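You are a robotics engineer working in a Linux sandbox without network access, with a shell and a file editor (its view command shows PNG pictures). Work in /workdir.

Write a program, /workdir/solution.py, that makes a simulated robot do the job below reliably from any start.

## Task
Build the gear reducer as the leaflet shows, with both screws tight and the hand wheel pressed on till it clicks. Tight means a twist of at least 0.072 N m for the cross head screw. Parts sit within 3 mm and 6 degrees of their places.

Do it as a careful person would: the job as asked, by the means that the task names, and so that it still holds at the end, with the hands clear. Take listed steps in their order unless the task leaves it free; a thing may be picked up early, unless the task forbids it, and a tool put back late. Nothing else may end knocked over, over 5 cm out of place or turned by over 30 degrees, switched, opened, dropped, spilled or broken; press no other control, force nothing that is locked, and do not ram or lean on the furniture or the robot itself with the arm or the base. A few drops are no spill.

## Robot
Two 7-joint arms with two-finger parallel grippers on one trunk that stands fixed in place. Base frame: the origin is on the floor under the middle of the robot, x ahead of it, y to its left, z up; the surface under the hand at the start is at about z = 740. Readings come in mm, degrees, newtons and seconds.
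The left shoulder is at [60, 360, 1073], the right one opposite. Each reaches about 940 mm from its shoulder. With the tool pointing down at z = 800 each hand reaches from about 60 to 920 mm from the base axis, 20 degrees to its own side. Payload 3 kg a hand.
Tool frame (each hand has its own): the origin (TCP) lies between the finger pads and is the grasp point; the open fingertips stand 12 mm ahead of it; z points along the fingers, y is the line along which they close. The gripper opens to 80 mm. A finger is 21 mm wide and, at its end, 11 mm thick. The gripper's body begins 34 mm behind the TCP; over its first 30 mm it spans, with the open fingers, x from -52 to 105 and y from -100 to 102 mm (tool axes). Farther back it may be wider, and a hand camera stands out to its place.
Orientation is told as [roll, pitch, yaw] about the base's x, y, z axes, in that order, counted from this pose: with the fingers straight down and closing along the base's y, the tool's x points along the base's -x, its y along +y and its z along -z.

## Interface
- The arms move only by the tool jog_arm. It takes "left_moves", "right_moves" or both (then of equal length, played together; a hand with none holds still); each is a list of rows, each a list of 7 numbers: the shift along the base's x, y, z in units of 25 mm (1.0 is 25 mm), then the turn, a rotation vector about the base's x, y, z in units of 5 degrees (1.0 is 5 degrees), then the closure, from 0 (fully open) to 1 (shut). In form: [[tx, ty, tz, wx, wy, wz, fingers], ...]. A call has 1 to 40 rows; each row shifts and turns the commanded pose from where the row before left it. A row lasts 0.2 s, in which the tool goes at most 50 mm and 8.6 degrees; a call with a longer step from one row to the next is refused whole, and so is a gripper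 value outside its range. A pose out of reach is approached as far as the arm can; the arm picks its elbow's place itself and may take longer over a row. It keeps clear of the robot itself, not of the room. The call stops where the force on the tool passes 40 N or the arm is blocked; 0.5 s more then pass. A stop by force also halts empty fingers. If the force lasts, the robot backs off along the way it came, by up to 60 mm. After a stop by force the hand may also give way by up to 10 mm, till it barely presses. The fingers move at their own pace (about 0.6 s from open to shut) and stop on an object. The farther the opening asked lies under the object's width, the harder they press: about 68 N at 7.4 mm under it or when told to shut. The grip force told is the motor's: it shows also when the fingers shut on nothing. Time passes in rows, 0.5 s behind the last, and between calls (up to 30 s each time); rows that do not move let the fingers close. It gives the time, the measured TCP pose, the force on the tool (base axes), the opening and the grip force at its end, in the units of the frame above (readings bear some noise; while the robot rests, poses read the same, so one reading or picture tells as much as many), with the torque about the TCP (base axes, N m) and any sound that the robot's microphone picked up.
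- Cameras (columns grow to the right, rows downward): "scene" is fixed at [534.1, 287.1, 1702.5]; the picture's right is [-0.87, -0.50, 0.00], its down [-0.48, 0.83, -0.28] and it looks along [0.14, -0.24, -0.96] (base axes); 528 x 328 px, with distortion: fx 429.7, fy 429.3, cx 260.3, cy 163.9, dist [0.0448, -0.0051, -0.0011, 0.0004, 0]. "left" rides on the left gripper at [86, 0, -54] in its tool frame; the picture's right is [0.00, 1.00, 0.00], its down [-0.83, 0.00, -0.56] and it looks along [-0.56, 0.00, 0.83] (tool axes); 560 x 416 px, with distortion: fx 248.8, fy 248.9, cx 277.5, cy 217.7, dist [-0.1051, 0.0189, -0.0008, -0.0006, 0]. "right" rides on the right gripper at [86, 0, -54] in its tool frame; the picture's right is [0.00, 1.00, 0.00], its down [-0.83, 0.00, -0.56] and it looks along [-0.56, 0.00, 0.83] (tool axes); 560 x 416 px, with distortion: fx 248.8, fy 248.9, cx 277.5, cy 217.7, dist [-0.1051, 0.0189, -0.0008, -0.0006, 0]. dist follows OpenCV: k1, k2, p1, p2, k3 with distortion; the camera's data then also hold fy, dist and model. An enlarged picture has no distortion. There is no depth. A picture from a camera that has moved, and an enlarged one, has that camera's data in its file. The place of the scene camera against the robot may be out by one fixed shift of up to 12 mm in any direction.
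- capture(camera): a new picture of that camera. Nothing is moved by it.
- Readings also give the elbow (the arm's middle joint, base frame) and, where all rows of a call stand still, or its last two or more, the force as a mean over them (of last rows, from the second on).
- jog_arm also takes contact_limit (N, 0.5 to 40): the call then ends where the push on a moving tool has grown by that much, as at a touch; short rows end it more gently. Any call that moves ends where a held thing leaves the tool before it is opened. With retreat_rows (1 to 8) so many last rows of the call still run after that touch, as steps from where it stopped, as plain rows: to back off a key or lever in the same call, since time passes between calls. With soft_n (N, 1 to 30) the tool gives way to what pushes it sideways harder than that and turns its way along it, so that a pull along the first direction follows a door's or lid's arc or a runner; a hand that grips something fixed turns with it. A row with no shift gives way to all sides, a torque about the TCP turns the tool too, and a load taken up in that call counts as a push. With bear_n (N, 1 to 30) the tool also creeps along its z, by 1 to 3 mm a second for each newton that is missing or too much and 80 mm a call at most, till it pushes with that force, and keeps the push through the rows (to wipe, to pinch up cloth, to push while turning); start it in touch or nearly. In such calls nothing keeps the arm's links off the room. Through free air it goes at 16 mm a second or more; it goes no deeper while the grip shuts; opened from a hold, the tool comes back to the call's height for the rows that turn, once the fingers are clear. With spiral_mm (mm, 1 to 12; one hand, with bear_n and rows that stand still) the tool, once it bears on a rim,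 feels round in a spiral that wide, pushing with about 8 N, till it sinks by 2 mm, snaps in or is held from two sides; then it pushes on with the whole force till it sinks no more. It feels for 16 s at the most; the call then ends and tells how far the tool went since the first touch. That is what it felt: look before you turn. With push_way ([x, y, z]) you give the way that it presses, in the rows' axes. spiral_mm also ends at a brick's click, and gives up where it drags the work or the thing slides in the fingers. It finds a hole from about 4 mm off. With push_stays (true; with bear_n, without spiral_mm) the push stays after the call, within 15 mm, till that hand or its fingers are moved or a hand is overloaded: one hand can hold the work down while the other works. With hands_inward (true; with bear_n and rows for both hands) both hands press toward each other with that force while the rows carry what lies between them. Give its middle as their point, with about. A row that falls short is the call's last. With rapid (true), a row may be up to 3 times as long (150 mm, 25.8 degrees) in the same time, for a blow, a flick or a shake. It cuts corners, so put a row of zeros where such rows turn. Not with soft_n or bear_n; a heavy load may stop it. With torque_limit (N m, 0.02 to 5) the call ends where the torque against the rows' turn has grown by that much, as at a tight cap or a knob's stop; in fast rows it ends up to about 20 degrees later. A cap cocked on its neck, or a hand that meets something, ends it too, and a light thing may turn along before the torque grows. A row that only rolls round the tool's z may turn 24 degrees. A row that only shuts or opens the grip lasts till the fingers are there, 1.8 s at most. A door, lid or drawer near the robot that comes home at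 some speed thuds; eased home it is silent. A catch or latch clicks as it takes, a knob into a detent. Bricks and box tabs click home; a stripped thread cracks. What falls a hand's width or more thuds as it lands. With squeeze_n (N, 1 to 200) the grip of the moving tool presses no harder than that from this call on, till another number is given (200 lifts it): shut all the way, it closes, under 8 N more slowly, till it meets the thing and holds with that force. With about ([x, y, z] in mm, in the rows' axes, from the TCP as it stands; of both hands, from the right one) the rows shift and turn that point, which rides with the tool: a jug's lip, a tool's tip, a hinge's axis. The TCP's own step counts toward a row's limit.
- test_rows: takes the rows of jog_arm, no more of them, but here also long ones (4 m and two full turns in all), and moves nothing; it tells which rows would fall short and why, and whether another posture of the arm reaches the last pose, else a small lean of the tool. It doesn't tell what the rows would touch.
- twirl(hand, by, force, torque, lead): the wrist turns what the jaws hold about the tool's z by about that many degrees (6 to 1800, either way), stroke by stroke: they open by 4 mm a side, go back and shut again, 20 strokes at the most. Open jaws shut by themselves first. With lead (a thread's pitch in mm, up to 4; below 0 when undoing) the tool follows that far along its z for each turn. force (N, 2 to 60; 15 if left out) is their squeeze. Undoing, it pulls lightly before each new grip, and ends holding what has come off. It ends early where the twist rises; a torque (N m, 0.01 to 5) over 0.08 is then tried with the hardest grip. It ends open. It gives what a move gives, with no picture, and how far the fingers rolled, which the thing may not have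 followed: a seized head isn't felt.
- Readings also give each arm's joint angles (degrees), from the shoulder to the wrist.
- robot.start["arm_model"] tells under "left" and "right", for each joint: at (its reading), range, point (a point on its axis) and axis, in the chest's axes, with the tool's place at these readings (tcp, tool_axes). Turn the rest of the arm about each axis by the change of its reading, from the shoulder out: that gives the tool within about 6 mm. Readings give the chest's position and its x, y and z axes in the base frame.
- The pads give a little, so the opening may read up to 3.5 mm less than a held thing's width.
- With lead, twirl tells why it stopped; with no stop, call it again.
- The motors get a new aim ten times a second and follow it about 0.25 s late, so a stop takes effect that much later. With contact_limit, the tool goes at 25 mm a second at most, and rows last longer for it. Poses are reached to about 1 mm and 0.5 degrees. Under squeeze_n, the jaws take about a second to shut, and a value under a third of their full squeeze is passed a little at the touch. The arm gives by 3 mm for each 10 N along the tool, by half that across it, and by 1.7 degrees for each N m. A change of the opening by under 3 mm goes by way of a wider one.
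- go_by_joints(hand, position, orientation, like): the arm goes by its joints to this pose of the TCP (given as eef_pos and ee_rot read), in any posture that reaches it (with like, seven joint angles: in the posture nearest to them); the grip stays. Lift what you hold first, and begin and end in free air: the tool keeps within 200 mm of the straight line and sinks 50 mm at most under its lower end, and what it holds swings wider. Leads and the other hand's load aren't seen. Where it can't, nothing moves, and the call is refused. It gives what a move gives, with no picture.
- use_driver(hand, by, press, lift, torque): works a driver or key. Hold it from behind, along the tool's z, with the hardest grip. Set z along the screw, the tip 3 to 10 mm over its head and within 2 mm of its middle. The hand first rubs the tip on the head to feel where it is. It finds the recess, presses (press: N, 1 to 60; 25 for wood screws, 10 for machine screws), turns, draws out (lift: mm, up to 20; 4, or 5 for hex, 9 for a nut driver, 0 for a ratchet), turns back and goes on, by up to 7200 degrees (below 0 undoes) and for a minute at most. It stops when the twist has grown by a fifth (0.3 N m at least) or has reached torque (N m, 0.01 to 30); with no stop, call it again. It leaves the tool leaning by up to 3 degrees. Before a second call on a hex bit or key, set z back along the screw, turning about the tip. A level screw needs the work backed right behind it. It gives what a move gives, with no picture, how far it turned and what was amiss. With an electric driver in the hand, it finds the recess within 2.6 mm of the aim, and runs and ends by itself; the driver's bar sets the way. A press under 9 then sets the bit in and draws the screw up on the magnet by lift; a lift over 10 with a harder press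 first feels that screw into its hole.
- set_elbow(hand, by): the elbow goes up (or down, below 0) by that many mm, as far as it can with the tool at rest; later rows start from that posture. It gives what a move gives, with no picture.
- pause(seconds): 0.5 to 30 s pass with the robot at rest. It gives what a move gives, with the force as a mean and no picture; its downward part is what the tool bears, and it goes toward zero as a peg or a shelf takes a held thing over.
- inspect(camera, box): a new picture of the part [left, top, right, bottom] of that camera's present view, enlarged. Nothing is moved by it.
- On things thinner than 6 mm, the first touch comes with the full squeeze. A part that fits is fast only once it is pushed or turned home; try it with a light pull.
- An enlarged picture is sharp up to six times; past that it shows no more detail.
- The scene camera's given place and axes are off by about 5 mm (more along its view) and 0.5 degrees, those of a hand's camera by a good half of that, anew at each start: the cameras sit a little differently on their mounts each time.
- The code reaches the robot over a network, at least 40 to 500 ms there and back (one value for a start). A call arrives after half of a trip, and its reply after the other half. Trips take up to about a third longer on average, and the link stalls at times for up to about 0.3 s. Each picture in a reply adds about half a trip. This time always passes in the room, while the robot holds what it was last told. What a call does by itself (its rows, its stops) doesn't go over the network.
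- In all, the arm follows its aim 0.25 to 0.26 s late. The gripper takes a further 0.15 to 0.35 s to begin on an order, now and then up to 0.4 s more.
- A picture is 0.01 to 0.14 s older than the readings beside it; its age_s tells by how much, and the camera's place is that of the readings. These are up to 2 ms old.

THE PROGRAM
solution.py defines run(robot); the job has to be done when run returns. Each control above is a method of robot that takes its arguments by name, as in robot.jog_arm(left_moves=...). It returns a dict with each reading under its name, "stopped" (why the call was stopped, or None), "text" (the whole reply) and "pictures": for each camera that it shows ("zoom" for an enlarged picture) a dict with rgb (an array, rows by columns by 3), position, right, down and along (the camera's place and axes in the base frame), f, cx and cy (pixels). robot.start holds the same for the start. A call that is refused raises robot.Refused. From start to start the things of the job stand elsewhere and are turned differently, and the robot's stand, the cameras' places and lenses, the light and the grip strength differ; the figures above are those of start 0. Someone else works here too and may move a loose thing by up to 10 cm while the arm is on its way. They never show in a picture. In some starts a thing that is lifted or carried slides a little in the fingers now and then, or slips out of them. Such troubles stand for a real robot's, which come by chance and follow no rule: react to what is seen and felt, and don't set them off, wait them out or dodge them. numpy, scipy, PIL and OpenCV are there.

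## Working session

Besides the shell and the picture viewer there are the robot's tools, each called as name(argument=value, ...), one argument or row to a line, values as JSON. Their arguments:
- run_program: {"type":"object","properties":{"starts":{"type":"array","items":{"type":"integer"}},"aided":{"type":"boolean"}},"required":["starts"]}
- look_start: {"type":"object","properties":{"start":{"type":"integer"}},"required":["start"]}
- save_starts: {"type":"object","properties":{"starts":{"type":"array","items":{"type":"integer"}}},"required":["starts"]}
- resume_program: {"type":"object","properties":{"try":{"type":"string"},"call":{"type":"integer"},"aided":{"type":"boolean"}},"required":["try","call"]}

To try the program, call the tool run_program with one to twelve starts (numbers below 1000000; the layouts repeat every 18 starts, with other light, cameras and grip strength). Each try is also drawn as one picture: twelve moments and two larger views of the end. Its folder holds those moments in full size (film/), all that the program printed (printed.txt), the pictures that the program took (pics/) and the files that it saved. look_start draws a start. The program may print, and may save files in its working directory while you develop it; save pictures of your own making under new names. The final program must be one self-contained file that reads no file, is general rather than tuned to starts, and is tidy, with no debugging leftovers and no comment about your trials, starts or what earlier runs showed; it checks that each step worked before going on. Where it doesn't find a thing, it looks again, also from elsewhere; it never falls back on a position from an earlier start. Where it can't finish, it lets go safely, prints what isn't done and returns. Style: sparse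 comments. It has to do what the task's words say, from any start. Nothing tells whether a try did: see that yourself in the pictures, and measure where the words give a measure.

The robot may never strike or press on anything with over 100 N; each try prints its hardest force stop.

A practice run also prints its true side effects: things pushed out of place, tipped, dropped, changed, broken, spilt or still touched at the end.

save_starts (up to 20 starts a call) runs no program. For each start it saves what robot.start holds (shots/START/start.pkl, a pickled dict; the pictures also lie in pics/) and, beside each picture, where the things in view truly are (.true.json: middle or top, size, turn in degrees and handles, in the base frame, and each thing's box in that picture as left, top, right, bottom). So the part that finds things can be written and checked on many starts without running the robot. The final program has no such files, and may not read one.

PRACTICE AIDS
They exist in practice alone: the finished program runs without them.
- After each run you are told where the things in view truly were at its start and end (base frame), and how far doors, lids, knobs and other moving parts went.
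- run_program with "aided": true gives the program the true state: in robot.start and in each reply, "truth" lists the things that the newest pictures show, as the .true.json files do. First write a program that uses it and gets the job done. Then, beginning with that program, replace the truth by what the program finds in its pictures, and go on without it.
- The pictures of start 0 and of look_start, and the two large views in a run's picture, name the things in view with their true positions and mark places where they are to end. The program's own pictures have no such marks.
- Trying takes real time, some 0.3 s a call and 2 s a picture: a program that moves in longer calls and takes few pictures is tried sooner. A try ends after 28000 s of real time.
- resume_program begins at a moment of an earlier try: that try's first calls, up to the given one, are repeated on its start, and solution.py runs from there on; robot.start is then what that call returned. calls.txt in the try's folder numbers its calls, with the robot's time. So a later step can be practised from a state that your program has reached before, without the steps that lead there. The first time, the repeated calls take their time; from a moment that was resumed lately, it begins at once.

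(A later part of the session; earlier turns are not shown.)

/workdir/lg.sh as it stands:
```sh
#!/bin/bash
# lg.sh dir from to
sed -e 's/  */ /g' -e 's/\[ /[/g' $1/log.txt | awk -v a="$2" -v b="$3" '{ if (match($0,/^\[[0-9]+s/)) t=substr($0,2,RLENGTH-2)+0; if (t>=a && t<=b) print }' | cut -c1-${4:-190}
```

```bash
cd /workdir && cat src/e_find.py
```

```text
# ---------------------------------------------------------------- finding things

LOOKOUTS = [(arm, frame([x, y, z], tool_turn(0, pitch))) for arm, x, y, z, pitch in (
    (1, 690, -20, 1020, 3), (1, 700, -300, 1010, 3), (0, 700, 320, 1010, 3), (0, 720, 130, 990, 10),
    (0, 620, 450, 1000, 0), (1, 600, -100, 960, 0), (0, 600, 160, 960, 0), (1, 750, -120, 980, 16))]


def silhouette(view, points, grow=0):
    mask = np.zeros(view.rgb.shape[:2], np.uint8)
    cv2.fillConvexPoly(mask, cv2.convexHull(np.rint(view.project(points)).astype(np.int32)), 1)
    return ndimage.maximum_filter(mask, 2 * grow + 1) > 0


class Overview:
    """A wide picture of the table, with each pixel's colour told against the bare table's."""

    def __init__(self, arm):
        self.view = view = arm.look()
        pixels = view.pixels
        self.places = places = view.ground(pixels, TABLE)[..., :2]
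        self.valid = ((places > WORK_AREA[0]) & (places < WORK_AREA[1])).all(-1) & view.shows(pixels)
        for box in Hand(arm.opening).boxes:
            self.valid &= ~silhouette(view, carry(arm.pose, box[CORNERS, [0, 1, 2]]), 5)
        if arm.loaded:
            self.valid &= ~silhouette(view, carry(arm.pose @ inv(arm.hold), arm.part.kind.cloud), 12)
        tone = np.log(view.tone)
        u, v = np.moveaxis(2 * pixels / view.size - 1, -1, 0)
        terms = np.stack([u ** i * v ** j for i in range(5) for j in range(5 - i)], -1)
        table = np.median(tone[self.valid], 0)
        for limit in (0.25, 0.15, 0.1, 0.07, 0.07):
            bare = self.valid & (np.abs(tone - table).max(-1) < limit)
            table = terms @ np.linalg.lstsq(terms[bare][::7], tone[bare][::7], rcond=0.02)[0]
        self.colour = (tone - table) @ np.array([[1, 1, 1], [3, -3, 0], [0, -3, 3]]).T / 3
        self.bare = (np.abs(self.colour - [-0.1, 0, 0]) < [0.2, 0.03, 0.03]).all(-1)

    def covered(self, parts, grow):
        masks = [silhouette(self.view, carry(part.pose, part.kind.cloud), grow) for part in parts if part.known]
        return np.any([np.zeros_like(self.valid), *masks], 0)

    def like(self, kind):
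        light, *tint = COLOURS[kind]
        spread = 0.025 + 0.3 * norm(tint)
        return (np.abs(self.colour - COLOURS[kind]) < [0.14 + 0.15 * abs(light) + spread, spread, spread]).all(-1)

    def blobs(self, kind, riders, taken):
        """Patches with the colours and about the size of an upright part, as (misfit, middle, heading)."""
        view, found = self.view, []
        mask = np.any([*map(self.like, {kind, *riders})], 0) & ~self.bare & self.valid & ~taken
        labels, _ = ndimage.label(ndimage.gaussian_filter(mask.astype(float), 1 + min(kind.radius, 28) / 14) > 0.4)
        large = np.flatnonzero(np.bincount(labels.ravel()) > kind.size ** 2 / 50)
        for label in np.setdiff1d(large, [0, *labels[ndimage.binary_dilation(~self.valid, iterations=2)]]):
            blob = ndimage.binary_fill_holes(labels == label)
            points = view.ground(np.argwhere(blob)[:, ::-1], TABLE + kind.seen_at)
            middle, (length, width), heading = cv2.minAreaRect(points[:, :2].astype(np.float32))
            heading += 90 * (width > length)
            model = silhouette(view, carry(frame([*middle, TABLE], heading), kind.cloud))
            ring = ndimage.maximum_filter(blob, 15) & ~ndimage.maximum_filter(blob, 9) & ~taken
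            misfit = abs(np.log(blob.sum() / max(model.sum(), 1))) + 1.5 * np.mean(~(self.bare & self.valid)[ring])
            if misfit < 1.3:
                found.append((misfit, middle, heading))
        return sorted(found)

    def suspects(self, cell, part):
        """Where a stray part may lie, as (misfit, point): patches of its colour, or that hide table that used
        to be bare. Steel shows by its glints alone."""
        kind, cells = part.kind, np.rint((self.places - WORK_AREA[0]) / 4).astype(int)
        was_bare = cell.floor_plan[tuple(np.moveaxis(np.clip(cells, 0, np.array(GRID.shape[:2]) - 1), -1, 0))] > 0
        was_bare &= ~self.covered(cell.parts, 4)
        light = self.colour[..., 0]
        glints = ndimage.gaussian_filter((light - ndimage.gaussian_filter(light, 2)) ** 2, 1.5) > 0.04 ** 2
        alike = [other for other in cell.parts if other is not cell.base
                 and norm(np.subtract(COLOURS[other.kind], COLOURS[kind])[1:]) < 0.35]
        like = self.like(kind) & ~self.covered(alike, 1)
        mask = (((like | was_bare) & ~self.bare) | (was_bare & glints)) & self.valid
        labels, count = ndimage.label(ndimage.gaussian_filter(mask.astype(float), 1.2) > 0.45)
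        found = []
        for blob in (labels == label for label in range(1, count + 1)):
            point = self.view.ground(np.argwhere(blob).mean(0)[::-1], TABLE + min(kind.radius, kind.height) / 2)
            size = blob.sum() / silhouette(self.view, kind.cloud - kind.middle + point, 1).sum()
            misfit = (abs(np.log(size)) + 1.5 * np.mean(~like[blob]) + np.mean(~was_bare[blob])
                      + norm((point - part.last_seen[:3, 3])[:2]) / 400)
            note("suspect", kind.name, misfit, size, np.mean(like[blob]), np.mean(was_bare[blob]), point) if misfit < 3.2 else 0
            found += [(misfit, point)] * int(misfit < 2.7)
        return sorted(found, key=first)[:3]


def resting(kind, floor, step):
    """The ways in which a part can rest at a point of a level surface."""
    turns = [rot([0, 0, way]) @ rot([0, tilt, 0]) for tilt in {0, *kind.rests}
             for way in range(0, 360, step if tilt % 180 else 360)]
    return shifted(lying(kind, np.array(turns)), floor)


def glinting(views, shape, poses, floor, radius, scene):
    """Steel that is as grey as its ground shows poor edges, but it glints. Slides each pose over the level
    of the floor point till its silhouette covers the glints; gives (score, pose) for each."""
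    steps = np.arange(-radius - 16, radius + 16.1, 0.5)
    plane = floor + np.stack(np.meshgrid(steps, steps, [0.6], indexing="ij"), -1)[:, :, 0]
    middle = plane[2 * radius:-2 * radius, 2 * radius:-2 * radius]
    borne = floor[2] < TABLE + 2 or (bool(scene) and Group(scene).contains(plane - 2.5 * UP))

    def shadow(view, things, points):
        rays = points.reshape(-1, 3)
        return Group(things).hides(rays, unit(view.eye - rays)).reshape(points.shape[:2])

    misses = 0
    for view in views:
        light, scale, pixels = np.log(view.tone.mean(2)), view.scale(floor), view.project(plane)
        shown = ndimage.minimum_filter(borne & view.shows(pixels) & ~shadow(view, scene, plane), 9)
        if shown.sum() < 200:
            return []
        detail = light - cv2.GaussianBlur(light, (0, 0), max(1.5, 0.35 * scale))
        detail = cv2.GaussianBlur(detail ** 2, (0, 0), 0.3 * scale)
        glints = view.sample(pixels, detail / (detail + 0.02 ** 2)) * shown
        blots = [cv2.GaussianBlur(np.float32(shadow(view, [(shape, pose)], middle)), (0, 0), 1) for pose in poses]
        misses += np.array([cv2.matchTemplate(glints, blot, cv2.TM_SQDIFF) / np.sum(blot ** 2) for blot in blots])
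    places = [np.array(np.unravel_index(np.argmin(miss), miss.shape)) / 2 - radius for miss in misses]
    return [(0.87 - miss.min() / len(views), shifted(pose, [*place, 0]))
            for miss, pose, place in zip(misses, poses, places)]


def loose_screw(views, point, radius, scene):
    """The likeliest (score, pose), if any, for a screw that rests near the point on the table or on a flat top."""
    tops = {round(pose[2, 3] + body.high, 1) for shape, pose in scene for body in shape.bodies
            if isinstance(body, Prism)}
    floors = [np.array([*point[:2], level]) for level in {TABLE, *tops}]
    found = [entry for floor in floors
             for entry in glinting(views, SCREW.shape, resting(SCREW, floor, 6), floor, radius, scene)]
    note("loose screw", [(round(float(s), 2), carry(p, SCREW.middle).round(), round(lean_of(p))) for s, p in distinct(SCREW, found, 2)])
    return distinct(SCREW, [entry for entry in found if entry[0] > 0.3], 1)


def overturned(kind):
    return frame(2 * kind.middle, rot([180, 0, 0]))


def guess_poses(kind, views, point, top, scene):
    """Rough poses for a part near the point: at rest on the table, or anyhow and no higher than on top. The
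    latter are found in one view and ranged in the other. Edges of the known things of the scene don't count."""
    explained = [np.concatenate([np.zeros((0, 3)), *[carry(pose, outline(view, shape, pose, scene)[0])
                                                     for shape, pose in scene]]) for view in views]
    scale = views[0].scale(point)
    blur = max(0.8, 0.7 * kind.grain * scale)
    maps = [unexplained(view, blur, known, scale) for view, known in zip(views, explained)]
    levels = np.arange(TABLE + 6, top + 12, 30) + min(kind.radius, kind.height) / 2
    found = [(evidence, pose, i) for i in (0, 1) for level in levels
             for evidence, pose in sweep(views[i], kind, np.array([*point[:2], level]), 38, explained[i])]
    aside = np.cross(views[1].eye - views[0].eye, UP)
    aside = np.outer(np.arange(-2, 2.1, 0.5) * kind.grain, aside / norm(aside))
    guesses = []
    for evidence, pose, i in distinct(kind, found, 100):
        ray = views[i].eye - carry(pose, kind.middle)
        shifts = (np.outer(np.arange(-21, 22, 1.5), ray / ray[2])[:, None] + aside).reshape(-1, 3)
        score, pose = scan([views[1 - i]], [maps[1 - i]], kind.sketch, [pose], shifts)[0]
        guesses.append((evidence * score, pose))
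    steps = np.arange(-38, 39, kind.grain)
    shifts = np.array(list(itertools.product(steps, steps, [0])))
    at_rest = scan(views, maps, kind.sketch, resting(kind, [*point[:2], TABLE], 10), shifts)
    return [pose for _, pose in distinct(kind, at_rest, 4) + distinct(kind, guesses, 12)]


def distinct(kind, entries, most):
    """The best of the (score, pose, ...) entries, without those whose pose is like a better one's."""
    marks, kept = np.full((1, 3, 3), np.inf), []
    for entry in sorted(entries, key=first, reverse=True):
        mark = carry(entry[1], kind.middle + [[0, 0, 0], [0, 0, 15], [15 * (kind is BRIDGE), 0, 0]])
        if len(kept) < most and np.abs(mark - marks).max((1, 2)).min() > 4:
            marks = np.r_[marks, [mark]]
            kept.append(entry)
    return kept


def variants(kind, pose):
    """Guesses round a pose that is nearly right."""
    swings = [swung(pose, kind.middle, [*polar(16, way), 0]) for way in range(0, 360, 60)]
    uprights = [frame(carry(pose, kind.middle) - kind.middle + rise * UP) for rise in (-5, 0, 5) if kind is SCREW]
    return [pose, raised(pose, -5), raised(pose, 5), *swings, pose @ overturned(kind), *uprights]


def reconciled(views, kind, pose, scene):
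    """The views don't quite agree. Looks for the part near the pose in each; gives the pose that suits both
    best, and the views as they would have to be shifted for it."""
    middle = carry(pose, kind.middle)
    seen = [carry(search(view, kind.sketch, [pose], 3, scene, level=False)[0][1], kind.middle) for view in views]
    ways = [unit(point - view.eye) for view, point in zip(views, seen)]
    asides = [np.eye(3) - np.outer(way, way) for way in ways]
    step = np.linalg.solve(sum(asides) + np.eye(3) / 30, sum(a @ (point - middle) for a, point in zip(asides, seen)))
    return shifted(pose, step), [view.moved(a @ (middle + step - point)) for view, a, point in zip(views, asides, seen)]


def make_out(kind, views, guesses, scene):
    """The likeliest poses that grow from the guesses, as (credence, pose)."""
    def refined(pose):
        pose, pair = (pose, views) if kind in GEARS else reconciled(views, kind, pose, scene)
        pose = fit(pair, kind.sketch, pose, [4, 4, 4, 12, 12, 12], scene, 2 * kind.grain, kind.middle).pose
        pose = search(pair[0], kind.shape, [pose @ frame(turn=turn) for turn in kind.turns], 1.5)[0][1]
        pose = fit(pair, kind.shape, pose, [4, 4, 4, 10, 10, 10], scene, 2 * min(kind.grain, 1), kind.middle).pose
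        fits = [fit([view], kind.shape, pose, [3, 3, 3, 2, 2, 2], scene, 1.5, kind.middle) for view in pair]
        beliefs = [credence(view, kind.shape, found.pose, scene) for view, found in zip(pair, fits)]
        belief, count = (min(beliefs) + np.mean(beliefs)) / 2, sum(found.count for found in fits)
        step = sum(difference(found.pose @ frame(kind.middle), pose @ frame(kind.middle)) for found in fits) / 4
        pose = nudged(pose @ frame(kind.middle), step) @ frame(-kind.middle)
        bulk = carry(pose, kind.bulk)
        buried = np.mean((bulk[:, 2] < TABLE - 3) | (bool(scene) and Group(scene).contains(bulk)))
        twin = any(shape is kind.shape and norm(difference(pose, other)[:3]) < 7 for shape, other in scene)
        # Of two ways up that look nearly alike, the right one is the likelier.
        upright = {SHORT_SHAFT: 0.1, BRIDGE: 0.02}.get(kind, 0) * pose[2, 2]
        merit = belief * count ** 0.2 * (1 - buried) * (1 + upright)
        return merit, pose, belief * (buried < 0.4 and not twin)

    entries = [entry for entry in map(refined, guesses) if entry[2] > 0.28]
    if entries and kind is SHORT_SHAFT:
        entries.append(refined(max(entries, key=first)[1] @ overturned(kind)))
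    note("made out", kind.name, [(round(float(m), 2), round(float(b), 2), round(lean_of(p))) for m, p, b in distinct(kind, entries, 4)])
    return [(belief, pose @ overturned(kind) if kind is SPACER and pose[:3, 2] @ [-0.3, 0, 1] < 0 else pose)
            for _, pose, belief in distinct(kind, entries, 3)]


class Eyes:
    """Finds the parts and measures how they stand."""

    def __init__(self, cell):
        self.cell = cell

    def overview(self, arm, pose, astray=None):
        """Looks over the table from that pose, and takes stock of what stands upright on it."""
        cell = self.cell
        for other in cell.arms:
            if other.pose[2, 3] < 900:
                other.go(raised(other.pose, 915 - other.pose[2, 3]), pace=20)
        if arm.part is None:
            arm.closure = 0.0
        cell.travel(arm, pose)
        over = Overview(arm)
        for part in cell.parts:
            if part.known and part.host is None and part.kind is not REST:
                shown = over.covered([part], 0) & over.valid
                if shown.sum() > 40 and over.bare[shown].mean() > 0.6:
                    part.forget()
            if part.local is None and part is not astray and not cell.holding(part):
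                riders = [other.kind for other in cell.parts if other.host is part and part is cell.base]
                for _, middle, heading in over.blobs(part.kind, riders, over.covered(cell.parts, 3))[:3]:
                    if self.identify(arm, part, middle, heading):
                        break
            if part.kind is BRIDGE and part.known and part.last_seen is None and not cell.every(REST):
                cell.parts += [Part(REST, raised(part.pose, -14))] * int(part.pose[2, 3] > TABLE + 7)
        self.chart(over)
        return over

    def survey(self, needed, least=1):
        """Looks from one place after another till the needed parts are found."""
        for count, (index, pose) in enumerate(LOOKOUTS, 1):
            arm = self.cell.arms[index]
            self.overview(arm, pose)
            for part in needed:
                if part.local is None and part.last_seen is not None and part.seat is None:
                    self.identify(arm, part, part.last_seen[:2, 3], yaw_of(part.last_seen))
            if count >= least and all(part.known for part in needed):
                return

    def find(self, part):
        """Makes sure that the base and the part are known."""
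        cell = self.cell
        for thing in (cell.base, part.host, part):
            if thing is not None and not thing.known and not cell.holding(thing):
                if thing.seat is None or thing.last_seen is None:
                    self.survey([thing])
                if not thing.known and (thing.seat is None or not self.seek(thing)):
                    raise Trouble(f"the {thing.kind.name} is nowhere to be seen")

    def seek(self, part):
        """Looks for a part that may lie anyhow: where it was lost, on the base, and then all over the table."""
        cell, tried = self.cell, []
        if part.last_seen is None:
            part.last_seen = cell.base.pose
        last = part.last_seen[:3, 3]
        above = frame([np.clip(last[0] - 20, 520, 710), np.clip(last[1], -450, 520), 960], tool_turn(0))
        lookouts = [(int(last[1] < 0), above), *sorted(LOOKOUTS, key=lambda entry: norm(entry[1][:3, 3] - last))]
        for count, (index, pose) in enumerate(lookouts):
            leads = [(1.6, last), *self.overview(cell.arms[index], pose, part).suspects(cell, part)]
            host = {1: cell.base, 3: cell.holder}.get(count)
            if host and host.known:
                places = carry(host.pose, np.outer([-81, -27, 27, 81], [1, 0, 0]))
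                leads += [(2 + norm(place - last) / 200, place) for place in places]
            for _, point in sorted(leads, key=first):
                if all(norm((point - other)[:2]) > 20 for other in tried):
                    tried.append(point)
                    if self.examine(part, point):
                        return True
        return False

    def two_views(self, point, size, height, spread):
        """Enlarged pictures of the point from two sides, from that height or as little higher as there is room."""
        cell, views = self.cell, []
        arm, cloud = cell.handier(point), cell.cloud(point, 250)
        arm.closure = 0.0
        lifts, backs = np.mgrid[min(height, 920):935:15, 0:200:20].reshape(2, -1)
        for side in (-spread, spread):
            poses = np.array([frame([*point[:2], z], arm.bearing(frame(point))) @ frame([x, side, 0], DOWNWARD)
                              for z, x in zip(lifts, 45 - np.clip(size / 2 - 45, 0, 100) - backs)])
            costs = arm.strain(poses) + lifts / 20 + backs / 60
            free = (poses[i] for i in np.argsort(costs) if costs[i] < np.inf
                    and clearance(poses[i], hand_boxes(80), cloud) > 14)
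            pose = next(free, None)
            if pose is None:
                return []
            cell.travel(arm, pose)
            views.append(arm.look(point, size))
        return views

    def examine(self, part, point):
        """Looks for a part that lies anyhow near the point, and in doubt again closely; tells whether it is there."""
        cell, kind = self.cell, part.kind
        point = np.array([*point[:2], TABLE + 15])
        views = self.two_views(point, kind.size + 85, 920, 60)
        if not views:
            return False
        scene = [(other.kind.shape, other.pose) for other in cell.others(point, 60 + kind.size / 2, [part])]
        top = cell.cloud(point, 30 + kind.size / 4)[:, 2].max(initial=TABLE)
        seat = cell.base.pose @ part.seat.local
        hunches = [raised(seat, height) for height in np.arange(-3, part.seat.entry, 1.5)
                   if norm((seat[:3, 3] - point)[:2]) < 40]
        guesses = [search(view, kind.sketch, hunches, 2, scene)[0][1] for view in views if hunches]
        candidates = loose_screw(views, point, 38, scene) if kind is SCREW else []
        candidates += make_out(kind, views, guesses + guess_poses(kind, views, point, top, scene), scene)
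        keep_examine(cell, kind, views, point, top, candidates[:1], scene, hunches)
        for belief, pose in candidates:
            if belief < 0.6 or kind is SCREW:
                middle = carry(pose, kind.middle)
                views = self.two_views(middle, kind.size + 20, middle[2] + kind.size / 2 + 30, 35)
                if not views:
                    continue
                closer = loose_screw(views, middle, 10, scene) if kind is SCREW else []
                closer += make_out(kind, views, variants(kind, pose), scene)[:1]
                belief, pose = max(closer, key=first, default=(0, None))
                keep_examine(cell, kind, views, middle, top, [(belief, pose)] * int(belief > 0), scene, None)
            if belief > 0.44 and cell.bears(part, pose):
                part.pose = settled(kind, pose)
                return True
        return False

    def identify(self, arm, part, middle, heading):
        """Tells by an enlarged picture whether the part stands at that place."""
        kind = part.kind
        turns = heading + np.add.outer([0, 180], [-4, -2, 0, 2, 4]).ravel() if kind.period == 360 else kind.turns
        levels = (0, 14) if kind is BRIDGE else [0]
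        poses = [frame([*middle, TABLE + level], turn) for level in levels for turn in turns]
        centre = carry(poses[0], kind.middle)
        view = arm.look(centre, kind.size + 30)
        shape, scene = self.cell.group(part), self.cell.scene(arm, centre, [part])
        score, pose = search(view, shape, poses, 6 + kind.size / 10, scene, grain=1.0)[0]
        found = fit([view], shape, pose, [5, 5, 1, 0.2, 0.2, 4], scene, 2.5, kind.middle)
        note("identify", kind.name, score, found.support, found.pose[:3, 3], yaw_of(found.pose), view=view, items=[(shape, found.pose)], scene=scene)
        if found.support > 0.5 and score > 0.2:
            part.pose = frame([*found.pose[:2, 3], pose[2, 3]], yaw_of(found.pose))
        return part.known

    def chart(self, over):
        """Whatever else hides the table is an obstacle; a wide one, like the leaflet, only slopes in front."""
        cell, view = self.cell, over.view
        pixels = view.project(np.dstack([GRID, np.full(GRID.shape[:2], TABLE)]))
        islands, _ = ndimage.label(ndimage.binary_opening(over.bare & over.valid, iterations=2))
        table = (np.bincount(islands.ravel()) > 2500)[islands] & (islands > 0)
        other = ndimage.binary_opening(~table & ~over.covered(cell.parts, 6), iterations=2)
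        bare, other = (view.shows(pixels) & (view.sample(pixels, (mask & over.valid).astype(np.float32)) > 0.9)
                       for mask in (~other, other))
        cell.floor_plan[other & (cell.floor_plan == 0)] = -1
        cell.floor_plan[bare] = 1
        nearest = ndimage.distance_transform_edt(cell.floor_plan == 0, return_distances=False, return_indices=True)
        blocked = cell.floor_plan[tuple(nearest)] < 0
        labels, _ = ndimage.label(blocked)
        wide = (np.bincount(labels.ravel()) > 1500)[labels]
        depth = np.where(wide, *(ndimage.distance_transform_edt(blocked, (4, aside)) for aside in (24, 4)))
        edge = blocked & (depth < 130)
        cell.clutter = np.c_[GRID[edge], TABLE + 2 + 1.8 * depth[edge]]

    def locate(self, arm, part):
        """Looks closely at a part that lies about where it is believed to, and corrects its pose."""
        kind, cell = part.kind, self.cell
        view = arm.look(part.middle, min(kind.size, 150) + 14)
        scene = cell.scene(arm, part.middle, [part])
        pose = search(view, kind.shape, [part.pose @ frame(turn=turn) for turn in kind.turns], 10, scene)[0][1]
        tilt = 0.2 if lean_of(pose) < 2 else 2
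        found = fit([view], kind.shape, pose, [5, 5, 0.3, tilt, tilt, 4], scene, 1.5, kind.middle)
        if kind in GEARS and found.support > 0.3 and tilt < 1:
            found = self.clock(view, kind, found.pose, scene)
        if kind is SCREW and found.support < 0.65:
            leaning = [swung(part.pose, kind.middle, [*polar(lean, way), 0])
                       for lean in (9, 18) for way in range(0, 360, 30)]
            pose = search(view, kind.shape, leaning, 10, scene)[0][1]
            other = fit([view], kind.shape, pose, [5, 5, 0.3, 5, 5, 4], scene, 1.5, kind.middle)
            found = other if other.support > found.support + 0.1 else found
        if kind is SCREW and part.host is None:
            floor = np.array([*part.middle[:2], carry(part.pose, kind.cloud)[:, 2].min()])
            turned = [swung(part.pose, kind.middle, turn * UP) for turn in range(-12, 13, 3)]
            score, pose = max(glinting([view], kind.shape, turned, floor, 8, scene), key=first, default=(0, None))
            found = Fit(pose, 1.0, 0) if score > 0.4 else found
            note("glinting", score)
        note("locate", kind.name, found.support, difference(found.pose, part.pose), view=view, items=[(kind.shape, found.pose)], scene=scene)
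        if found.support < 0.5:
            part.misses += 1
            (cell.holder if part.host is cell.holder and part.misses == 1 else part).forget()
            raise Trouble(f"the {kind.name} is not where it was")
        # The part's height is better known than the hand's.
        high = carry(found.pose, kind.middle)[2] - part.middle[2]
        arm.pose, part.pose = raised(arm.pose, -high), settled(kind, raised(found.pose, -high))

    @staticmethod
    def clock(view, kind, pose, scene):
        """A gear's teeth fit in many turns; its hexagonal socket tells which is the true one."""
        top = frame(kind.height * UP)
        socket = search(view, SOCKET, [pose @ top @ frame(turn=turn) for turn in range(0, 60, 2)], 1, grain=0.2)[0][1]
        socket = fit([view], SOCKET, socket, [1, 1, 0.2, 0.2, 0.2, 4], (), 0.7).pose
        pose = pose @ frame(turn=yaw_of(inv(pose) @ socket))
        fits = [fit([view], kind.shape, pose @ frame(turn=turn), [5, 5, 0.3, 0.2, 0.2, 4], scene, 1.5, kind.middle)
                for turn in (0, 60, 120)]
        return max(fits, key=lambda found: found.support - abs(wrap(yaw_of(inv(pose) @ found.pose), 60)) / 30)

    def in_hand(self, arm, least=0.5):
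        """Looks how the part sits in the fingers; tells whether it was made out that clearly."""
        kind, pose, pivot = arm.part.kind, inv(arm.hold), arm.grip.point
        view = arm.look(carry(pose, kind.middle), min(kind.size, 110) + 8, np.eye(4))
        near = self.cell.others(arm.pose[:3, 3], 40)
        scene = [(Hand(arm.opening), np.eye(4)), *[(part.kind.shape, inv(arm.pose) @ part.pose) for part in near]]

        def fitted(start, expect):
            return fit([view], kind.shape, start, [1.5, 0.5, 1.5, 3, 4, 3], scene, 1.5, pivot, expect)

        turned = [pose @ frame(turn=turn) for turn in (range(-6, 7, 2) if kind in GEARS else [0])]
        guess = search(view, kind.shape, turned, 6, scene, level=False)[0][1]
        found = max((fitted(start, pose) for start in (pose, guess)), key=lambda found: found.support)
        if found.support < 0.7:
            swings = [raised(swung(pose, pivot, [0, turn, 0]), slide) for turn in range(-40, 41, 4) for slide in (0, 5)]
            guesses = [guess for _, guess in search(view, kind.shape, swings, 7, scene, level=False)[:3]]
            guesses += [shifted(pose, slide * view.pose[:3, 1]) for slide in (-6, -4, -2, 2, 4, 6)]
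            fits = [fitted(guess, guess) for guess in guesses]
            found = max([found, *fits], key=lambda other: other.support + 0.1 * (other is found))
        note("in hand", kind.name, found.support, difference(found.pose @ frame(arm.grip.point), pose @ frame(arm.grip.point)), view=view, items=[(kind.shape, found.pose)], scene=scene)
        if found.support >= least:
            arm.hold = inv(found.pose)
        return found.support >= least

    def sight(self, arm, spot, without=(), size=100):
        """Measures the base near a spot of its own frame; gives the picture and the base's pose in it."""
        cell, base = self.cell, self.cell.base
        view = arm.look(carry(base.pose, spot), size)
        shape = cell.group(base, without)
        scene = cell.scene(arm, carry(base.pose, spot), [base, *[part for part in cell.parts
                                                                 if part.host is base and part not in without]])
        pose = search(view, shape, [raised(base.pose, height) for height in (0, -3, 3)], 7, scene)[0][1]
        found = fit([view], shape, pose, [3, 3, 1, 0.3, 0.3, 1], scene, 1.5, expect=base.pose)
        note("base", found.support, difference(found.pose, base.pose), view=view, items=[(shape, found.pose)], scene=scene)
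        if found.support < 0.45:
            base.forget()
            raise Trouble("the base is not where it was")
        level = frame(turn=yaw_of(found.pose))
        base.pose = shifted(level, carry(found.pose, spot) - carry(level, spot))
        return view, found.pose

    def gauge(self, arm, part, turns):
        """Measures how a built-in part is turned; it may be off by any of the turns."""
        kind = part.kind
        view = arm.look(part.middle, kind.size + 6)
        scene = self.cell.scene(arm, part.middle, [part])
        pose = search(view, kind.shape, [part.pose @ frame(turn=turn) for turn in turns], 2.5, scene, 0.4)[0][1]
        found = fit([view], kind.shape, pose, [2, 2, 1, 0.5, 0.5, 4], scene, 1.0, kind.middle)
        note("gauge", kind.name, found.support, difference(found.pose, part.pose), yaw_of(found.pose), view=view, items=[(kind.shape, found.pose)], scene=scene)
        if found.support > 0.4:
            part.local = part.local @ frame(turn=difference(found.pose, part.pose)[5])

    def lift_of(self, arm, part, most):
        """How far a built-in part stands over its seat; None if it isn't there."""
        kind = part.kind
        view, base = self.sight(arm, carry(part.local, kind.middle), [part])
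        seat, scene = base @ part.local, self.cell.scene(arm, part.middle, [part])
        pose = search(view, kind.shape, [raised(seat, h) for h in np.arange(0, most, 1.5)], 0.5, scene)[0][1]
        lift = pose[2, 3] - seat[2, 3]
        found = fit([view], kind.shape, pose, [0.15, 0.15, 3, 0.5, 0.5, 3], scene, 1.0, expect=raised(seat, lift))
        note("lift", kind.name, found.support, lift, difference(found.pose, seat), view=view, items=[(kind.shape, found.pose)], scene=scene)
        return found.pose[2, 3] - seat[2, 3] if found.support > 0.35 else None
```

run_program(
  starts=[500,509],
  aided=true,
)

```text
start 500: the program ran to its end; ended at 1167 s after 491 calls; force stops 0; side effects: none; picture: runs/041_start500/film.png
truly, at the start (base frame, mm): reducer base middle [688.0, 63.0, 769.0], turned -57.0 degrees; flanged bush middle [702.0, 224.0, 748.0], turned -93.0 degrees; input shaft middle [896.0, 336.0, 783.0], turned -119.0 degrees; flanged bush middle [712.0, 269.0, 748.0], turned -92.0 degrees; short shaft middle [875.0, 299.0, 774.0], turned -119.0 degrees; flanged bush middle [682.0, 369.0, 748.0], turned -61.0 degrees; short shaft middle [854.0, 262.0, 774.0], turned -119.0 degrees; pinion gear middle [575.0, 174.0, 757.0], turned -65.0 degrees; double gear middle [602.0, 301.0, 757.0], turned -73.0 degrees; gear spacer middle [694.0, -96.0, 747.0], turned -119.0 degrees; output gear middle [626.0, -216.0, 751.0], turned -59.0 degrees; bearing bridge middle [852.0, 17.0, 758.0], turned -102.0 degrees; cross head screw middle [811.0, 187.0, 757.0], turned -119.0 degrees; hand wheel middle [705.0, -141.0, 749.0], turned -94.0 degrees; cross screwdriver middle [798.0, -316.0, 755.0], turned 14.0 degrees
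truly, at the end (base frame, mm): reducer base middle [687.0, 64.0, 769.0], turned -57.0 degrees; flanged bush middle [683.0, 69.0, 754.0], turned -87.0 degrees; input shaft middle [661.0, 103.0, 789.0], turned 179.0 degrees; flanged bush middle [661.0, 103.0, 754.0], turned -117.0 degrees; short shaft middle [683.0, 69.0, 780.0], turned -57.0 degrees; flanged bush middle [705.0, 35.0, 754.0], turned -57.0 degrees; short shaft middle [705.0, 35.0, 780.0], turned -117.0 degrees; pinion gear middle [661.0, 103.0, 780.0], turned -125.0 degrees; double gear middle [683.0, 69.0, 779.0], turned -117.0 degrees; gear spacer middle [705.0, 35.0, 768.0], turned -105.0 degrees; output gear middle [705.0, 35.0, 786.0], turned -54.0 degrees; bearing bridge middle [687.0, 64.0, 803.0], turned -57.0 degrees; cross head screw middle [643.0, 131.0, 803.0], turned -177.0 degrees; cross head screw middle [730.0, -3.0, 803.0], turned 173.0 degrees; hand wheel middle [661.0, 103.0, 823.0], turned -73.0 degrees; cross screwdriver middle [798.0, -316.0, 755.0], turned 14.0 degrees
[377s] Trying again: the double gear is not where it was.
[1159s] The reducer is built.

start 509: the program ran to its end; ended at 1276 s after 545 calls; force stops 0; side effects: none; picture: runs/041_start509/film.png
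truly, at the start (base frame, mm): reducer base middle [658.0, 81.0, 769.0], turned -61.0 degrees; flanged bush middle [686.0, 245.0, 748.0], turned -112.0 degrees; input shaft middle [845.0, 404.0, 783.0], turned -94.0 degrees; flanged bush middle [758.0, 241.0, 748.0], turned -75.0 degrees; short shaft middle [842.0, 361.0, 774.0], turned -94.0 degrees; flanged bush middle [721.0, 341.0, 748.0], turned -80.0 degrees; short shaft middle [839.0, 318.0, 774.0], turned -94.0 degrees; pinion gear middle [580.0, 215.0, 757.0], turned -67.0 degrees; double gear middle [628.0, 315.0, 757.0], turned -78.0 degrees; gear spacer middle [679.0, -83.0, 747.0], turned -99.0 degrees; output gear middle [669.0, -207.0, 751.0], turned -89.0 degrees; bearing bridge middle [805.0, 81.0, 758.0], turned -98.0 degrees; hand wheel middle [733.0, -139.0, 749.0], turned -127.0 degrees; cross screwdriver middle [683.0, -337.0, 755.0], turned -29.0 degrees; shaft holder middle [839.0, 319.0, 748.0], turned -94.0 degrees; bridge rest middle [805.0, 81.0, 747.0], turned -98.0 degrees
truly, at the end (base frame, mm): reducer base middle [656.0, 82.0, 769.0], turned -62.0 degrees; flanged bush middle [635.0, 123.0, 754.0], turned -128.0 degrees; input shaft middle [635.0, 123.0, 789.0], turned 140.0 degrees; flanged bush middle [653.0, 88.0, 754.0], turned -92.0 degrees; short shaft middle [653.0, 88.0, 780.0], turned -123.0 degrees; flanged bush middle [672.0, 52.0, 754.0], turned -122.0 degrees; short shaft middle [672.0, 52.0, 780.0], turned -121.0 degrees; pinion gear middle [635.0, 123.0, 780.0], turned -102.0 degrees; double gear middle [653.0, 88.0, 779.0], turned -125.0 degrees; gear spacer middle [672.0, 52.0, 768.0], turned -61.0 degrees; output gear middle [672.0, 52.0, 786.0], turned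 -57.0 degrees; bearing bridge middle [656.0, 83.0, 803.0], turned -63.0 degrees; cross head screw middle [619.0, 153.0, 803.0], turned -162.0 degrees; cross head screw middle [693.0, 11.0, 803.0], turned -157.0 degrees; hand wheel middle [635.0, 124.0, 823.0], turned -100.0 degrees; cross screwdriver middle [683.0, -337.0, 755.0], turned -29.0 degrees
[169s] SLIP input shaft [685.8, 185.6, 837.0]
[172s] Trying again: the input shaft slipped out of the fingers.
[1269s] The reducer is built.
```

```bash
cd /workdir; ls -l --time-style=full-iso runs/041_start500/ | head -n 5; for s in 500 509; do ./lg.sh runs/041_start$s 0 2000 170 | sed -n '/starting the first/,$p' | grep -E "=====|screw grip|stroke|lift|!!!|press" ; done
```

```text
total 78208
-rw-r--r-- 1 agent agent     9741 1970-01-01 00:00:00.000000000 +0000 calls.txt
-rw-r--r-- 1 agent agent  1392365 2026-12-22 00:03:16.813344150 +0000 exams.pkl
drwxr-xr-x 2 agent agent     4096 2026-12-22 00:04:06.581345865 +0000 film
-rw-r--r-- 1 agent agent  1336619 1970-01-01 00:00:00.000000000 +0000 film.png
[668s #291] ===== starting the first screw
[683s #297] screw grip 7.70 [-0.9 0.3 0.5] [644. 130.4 821.5] [0. 0.1 -13.6] 7.95
[690s #299] stroke long 7.70 180.08 [0.04 -0.01 0.03] [-0.3 -0.4 0.1] [-0.1 0.1 0.4]
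[706s #305] screw grip 7.70 [-0.8 0.6 0.3] [643.9 130.9 819.9] [0. -0.2 -13.8] 7.93
[712s #307] stroke long 7.70 180.18 [-0.02 0.01 0.03] [0.4 0.2 -0.5] [-0.1 0.7 1.1]
[727s #313] screw grip 7.60 [-0.8 0.3 -0.6] [643.4 131.1 821.4] [-0.1 -0.1 -13.9] 7.98
[733s #315] stroke long 7.60 180.25 [0.08 0.03 -0.05] [0.7 -0.6 1.2] [-0.4 0.4 0.2]
[748s #321] screw grip 7.70 [0.8 0. 0.2] [642.7 130.6 820.5] [0. 0.5 -13.6] 8.03
[754s #323] stroke long 7.70 180.17 [0.03 0.02 -0.02] [-0.8 -1. 0.7] [0. -0.4 0.5]
[769s #329] screw grip 7.00 [0.3 -0.3 -0.2] [643.8 128.6 822.3] [-0.3 -0.1 -13.2] 8.02
[775s #331] stroke long 7.00 180.00 [0. 0.06 0.02] [-3.8 1. 3.7] [-0.4 1. 2. ]
[782s #336] n107 lift screw 0.78 1.50 [0.02 0.01 1.28 0. 0.29 -0.02]
[782s #336] ===== tightening the second screw
[805s #343] screw grip 7.60 [0.5 -0.2 1. ] [729.9 -3.5 820.3] [-0.1 -0.1 155.1] -127.00
[812s #345] stroke long 7.60 210.00 [-0.01 -0.01 0.01] [1.2 -2.6 0.5] [0.3 0.1 -0.3]
[828s #351] screw grip 7.60 [-0.1 -0.5 -0.2] [731.2 -2.9 821.5] [-0.1 0.1 154.6] -126.92
[835s #353] stroke long 7.70 210.00 [-0.05 -0.07 -0.02] [1.7 -2.6 0. ] [-0.3 0.3 1.8]
[851s #359] screw grip 7.90 [-1. -0.4 -0.9] [730.4 -4.7 820.4] [0. 0.4 154.8] -126.93
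[858s #361] stroke long 7.90 210.23 [0.02 -0.01 0. ] [-1.3 0.2 -0.2] [-1.3 0.3 -0.3]
[874s #367] screw grip 7.50 [0.2 -0.8 0.3] [730.6 -4. 821.8] [-0.1 -0.2 155. ] -127.03
[881s #369] stroke long 7.50 210.00 [-0.05 -0.05 0.01] [1.1 -2.8 -0.4] [-0.7 0.4 2.4]
[897s #375] screw grip 7.80 [0.2 -0.5 0.2] [730.5 -4.1 821. ] [-0.1 0.1 155. ] -127.03
[904s #377] stroke long 7.80 210.00 [0.06 -0.03 0.01] [1.4 -3.2 -0.7] [0.2 0.4 -0.8]
[919s #383] screw grip 7.10 [1.3 0.5 -0.1] [730.8 -3.6 821.8] [-0.1 -0.2 155.2] -127.16
[926s #385] stroke long 7.10 210.00 [-0.03 0. -0.02] [1.2 -4.7 0.1] [1. 0.2 0. ]
[942s #391] screw grip 7.30 [-0.2 0.1 0.3] [730.1 -4.8 819.9] [0. -0.2 155.1] -127.05
[950s #393] stroke long 7.20 210.00 [0.03 -0.01 0.02] [0.4 -3. -0.1] [0.3 0.4 0.7]
[965s #399] screw grip 6.90 [-1.7 -2. 0.8] [730.5 -3.3 820.7] [0.1 0. 154.6] -126.88
[971s #401] stroke long 7.40 102.43 [-0.07 -0.08 0.03] [-0.5 -1.5 0.3] [0. -1.1 2. ]
[984s #407] screw grip 6.90 [1.1 0.2 0.2] [727.8 -4.3 819.7] [-0.1 0.3 150. ] -121.99
[985s #408] stroke firm 6.90 3.43 [-0.1 -0.08 0.01] [-0.3 -0.7 -0.3] [1.1 0.2 0.2]
[994s #414] screw grip 6.80 [0.6 0.1 -0.1] [730.3 -4.5 819.2] [0.3 0.2 149.8] -121.96
[996s #415] stroke firm 6.90 4.77 [-0.04 0.09 -0.01] [0.1 -0.3 0.9] [0.6 0.1 -0.1]
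[1002s #420] n110 lift screw 0.93 0.00 [-0.05 0.04 -0.14 -0.23 -0.38 -0.01]
[1002s #420] ===== tightening the first screw
[1021s #427] screw grip 6.90 [0. -0.4 1. ] [642.9 130. 821. ] [0.3 0. -13.4] 7.93
[1028s #429] stroke long 6.90 180.00 [0.07 -0.01 0.04] [-1.1 -0.4 1.9] [0. 0.2 0.9]
[1042s #435] screw grip 7.00 [0.6 -0.1 -0.2] [642.9 129.2 821.5] [0.3 0. -13.3] 8.02
[1048s #437] stroke long 7.00 180.00 [0.01 -0.02 -0.02] [-3.3 1.9 0.8] [-0.5 -0.3 -0.1]
[1063s #443] screw grip 7.50 [0. 0.3 0.8] [643.9 130. 820.2] [-0.2 -0.1 -13.4] 7.96
[1070s #445] stroke long 7.40 180.21 [0.02 -0.02 0.02] [-0.3 -0.6 -0.9] [0.4 0.5 -0.8]
[1085s #451] screw grip 7.30 [0.5 0.9 -0.8] [643.3 130.2 820.2] [-0.2 -0.2 -13.7] 7.87
[1088s #453] stroke long 7.30 38.14 [-0.02 -0.04 -0.03] [-0.5 0.8 -0.4] [0.8 0.6 0.4]
[1099s #459] screw grip 7.20 [-0.7 0.1 -0.6] [644. 130.7 821. ] [-0.2 0.2 -13.7] 7.87
[1101s #460] stroke firm 7.20 11.06 [-0.04 -0.01 0.02] [0.3 -0.5 -0.5] [-0.7 0.1 -0.6]
[1111s #466] screw grip 7.00 [-1.2 -0.4 0.2] [645.1 132.1 820.1] [-0.2 0.2 -13.6] 7.87
[1113s #467] stroke firm 7.10 10.09 [0.06 0. -0.04] [-0.1 0.2 -0.2] [-1.2 -0.4 0.2]
[1119s #472] n113 lift screw 0.67 0.00 [0.06 -0.02 -0.66 0.3 0.61 -0.08]
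[1119s #472] ===== pressing on the hand wheel
[1153s #486] press 12 snapsnap [-0.37 2.66 0.11 0.39 -0.24 0.01] [0.7 0.5 9.7]
[1159s #490] n118 lift hand wheel 0.89 0.00 [-0.15 -0.03 0.69 0.27 -0. 1.56]
!!!!! The reducer is built.
[661s #298] ===== starting the first screw
[675s #304] screw grip 7.60 [0.3 -0.6 0.2] [619.3 150.6 821.3] [-0.3 0.1 -17.9] 2.85
[681s #306] stroke long 7.70 180.00 [0.08 0.03 0. ] [-1.5 3.3 0.6] [0.2 0.3 0.6]
[696s #312] screw grip 7.80 [1.1 2.6 -0.3] [619.3 151.2 819.5] [-0.2 0.1 -17.7] 2.86
[703s #314] stroke long 7.70 180.09 [-0.09 0.03 -0.02] [-1.6 0.8 0.1] [1.5 2.2 -1.5]
[717s #320] screw grip 7.80 [0.7 -0.2 0.6] [618.9 151.2 821.5] [-0.3 -0.1 -17.5] 2.95
[724s #322] stroke long 7.80 180.00 [0.02 0.02 0.01] [-0.6 -3.8 2.3] [-0.4 1.4 -0.3]
[739s #328] screw grip 7.90 [-0.8 0.4 -0.6] [618.2 150.9 821.2] [-0.1 -0.2 -17.9] 2.88
[745s #330] stroke long 7.90 180.00 [0.06 0.01 -0.02] [-1.6 1.5 -0.7] [0.7 0.4 0.2]
[760s #336] screw grip 7.00 [0.4 -0.7 1. ] [618.8 150.4 821.8] [0.2 0.3 -17.7] 2.85
[766s #338] stroke long 7.00 180.00 [0.09 0.04 -0.01] [-2.8 -0.3 2.4] [-0.5 0.2 1. ]
[772s #343] n105 lift screw 0.92 1.50 [-0.04 -0.13 1.02 0.29 -0.2 0.05]
[772s #343] ===== tightening the second screw
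[789s #349] screw grip 7.50 [2. -3.1 -0.2] [697.1 11.7 819.8] [0.1 0.1 -25.6] 2.97
[796s #351] stroke long 7.50 180.00 [0.05 0.04 -0.04] [-3.3 2.4 3.8] [1.1 -2.7 -0.6]
[811s #357] screw grip 7.90 [-1.5 -0.4 -0.9] [697.7 12.3 820.5] [-0.1 0.1 -25.9] 2.90
[817s #359] stroke long 7.90 180.00 [0.01 0. -0.01] [-1.7 1.7 -0.7] [0.7 -0.2 0.3]
[832s #365] screw grip 7.90 [0.5 1. 0. ] [696. 12.3 819.8] [0.1 0. -25.7] 3.00
[838s #367] stroke long 7.90 180.00 [0.06 -0.02 -0.03] [2.3 -2.9 0.4] [0.5 1. 0. ]
[853s #373] screw grip 7.80 [0.1 -0.2 -0.4] [696.6 11.4 819.8] [-0.1 -0.2 -25.8] 2.92
[860s #375] stroke long 7.90 180.00 [-0.02 -0.07 0.01] [-0.3 -3. 2. ] [-3.2 2.9 2.6]
[874s #381] screw grip 7.70 [-0.3 -2.2 -1. ] [696.8 11.1 821.7] [0. 0.2 -25.9] 2.94
[880s #383] stroke long 7.70 180.00 [0.02 0. -0.03] [1.9 -1.8 3.8] [-0.7 -3.3 1.3]
[895s #389] screw grip 7.70 [2.6 -2.7 -0.3] [697. 9.9 820. ] [0.1 -0.3 -25.6] 2.98
[903s #391] stroke long 7.70 180.12 [0.03 -0.02 0.02] [-0.6 -0.1 -0.8] [2.1 -2.6 -0.1]
[918s #397] screw grip 7.40 [-0.6 -0.1 0.4] [696.2 11.5 820.9] [-0.1 -0.2 -25.6] 2.98
[924s #399] stroke long 7.40 180.00 [0.03 0. 0.03] [-2.7 3.2 -0.7] [-1. 0.4 1.9]
[939s #405] screw grip 7.60 [2.2 1.3 1.8] [695.9 12.3 821.6] [0.1 -0.3 -25.7] 2.95
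[945s #407] stroke long 7.60 180.00 [0.01 -0.05 0.02] [1.9 -4.1 1.9] [-1.9 3.1 2.8]
[960s #413] screw grip 7.50 [-2.8 -0.8 0.1] [696.8 11.2 820.8] [-0.4 0.2 -26.1] 2.93
[968s #415] stroke long 7.50 149.27 [0.01 0.02 0.06] [0.8 1.1 -0.5] [-2.2 -3. 0.9]
[982s #421] screw grip 7.10 [-0.7 0.3 -0.6] [696.7 11.3 819. ] [-0.2 -0.1 -30.9] -2.10
[989s #422] stroke firm 7.10 60.00 [-0.1 0.05 0.01] [-2.5 -1.3 0.3] [-0.7 0.3 -0.6]
[1000s #428] screw grip 7.00 [0.8 3.4 1.3] [698. 10.8 820.5] [0. 0.2 -26. ] 2.96
[1009s #430] stroke long 7.00 180.00 [-0.03 0.05 -0.04] [-2.5 2.8 -0.3] [-2.1 2. 2.7]
[1024s #436] screw grip 6.70 [0. -0.8 0.6] [698. 9.8 821.9] [0. 0.1 -26. ] 2.98
[1026s #438] stroke long 7.50 21.67 [0.03 -0.05 0.02] [0.1 0.5 -0.2] [-3.7 0.8 2.6]
[1037s #444] screw grip 7.00 [0.6 -2.8 -0.3] [698. 11.9 818.9] [-0.3 0. -31.2] -2.17
[1039s #445] stroke firm 7.00 10.11 [-0.09 0.06 0.01] [-1. -1.2 -0.5] [0.6 -2.8 -0.3]
[1049s #451] screw grip 6.40 [-1.3 0.1 0.6] [696.5 10.6 820. ] [0. -0.1 -30.6] -2.17
[1051s #452] stroke firm 6.80 10.54 [0.02 0.03 -0.06] [1. -0.2 -1. ] [-1.3 0.1 0.6]
[1057s #457] n108 lift screw 0.94 0.00 [-0.02 -0.08 -0.34 0.48 0.27 -0.14]
[1057s #457] ===== tightening the first screw
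[1071s #463] screw grip 7.10 [-1.2 -2.9 0.7] [620.6 152. 820.7] [0. 0.3 -17.2] 3.07
[1077s #465] stroke long 7.00 180.00 [-0.03 0.05 -0.03] [-3.3 0.4 3.5] [-2.1 -0.6 2.1]
[1093s #471] screw grip 7.50 [-0.5 0. 0.6] [621.1 153.6 821.1] [0. 0.4 -17.2] 3.01
[1099s #473] stroke long 7.50 180.04 [0.04 0. -0.01] [1.4 1.1 -0.5] [3.4 0.1 0. ]
[1114s #479] screw grip 7.40 [0.2 0. 0.3] [621. 151.7 821.1] [0.1 0.1 -17.2] 3.00
[1121s #481] stroke long 7.40 180.02 [0.02 0. 0.03] [-0.1 -0.1 -0.5] [0.2 -2.8 -0.5]
[1136s #487] screw grip 7.50 [-2.5 0.5 0.9] [620.1 154.6 820.6] [0.3 0.2 -17.6] 2.93
[1145s #489] stroke long 6.80 180.03 [0.04 -0.03 -0.01] [-0.2 0.1 -0.5] [-1.2 0.8 -0.1]
[1160s #495] screw grip 6.90 [-0.4 -0.9 1.1] [620.4 153.4 820.8] [-0.1 0. -17.5] 2.95
[1168s #497] stroke long 6.90 180.04 [0.06 -0.01 0. ] [0.2 -0.7 1. ] [-2.8 -1.2 0.1]
[1183s #503] screw grip 7.10 [-2.2 2.7 1.6] [621.1 154.1 820.4] [0. 0.1 -17.5] 2.89
[1186s #505] stroke long 7.20 30.46 [0. -0.04 0.01] [0.9 0.5 0.4] [-0.4 1.7 2.5]
[1197s #511] screw grip 7.40 [0. -0.5 -0.5] [621.3 152.3 819. ] [0. 0.2 -31.9] -11.88
[1200s #512] stroke firm 7.30 16.24 [0.03 -0.09 -0.02] [-2.2 -0.1 1.9] [0. -0.5 -0.5]
[1210s #518] screw grip 7.10 [-0.5 -2.1 0.3] [620.9 150.8 820.5] [0. 0.1 -32.6] -12.15
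[1213s #519] stroke firm 7.10 14.17 [-0.02 -0.08 0.01] [-1.3 0.2 0.8] [-0.5 -2.1 0.3]
[1219s #524] n111 lift screw 0.91 0.00 [-0.27 -0.35 -0.59 1.32 -0.24 -0.47]
[1219s #524] ===== pressing on the hand wheel
[1263s #540] press 12 snapsnap [-0.98 4.12 -1.54 -0.22 0.13 -0.28] [-2.7 0.3 13. ]
[1269s #544] n116 lift hand wheel 0.93 0.00 [-0.07 0.22 0.65 -0.27 0.11 0.15]
!!!!! The reducer is built.
```

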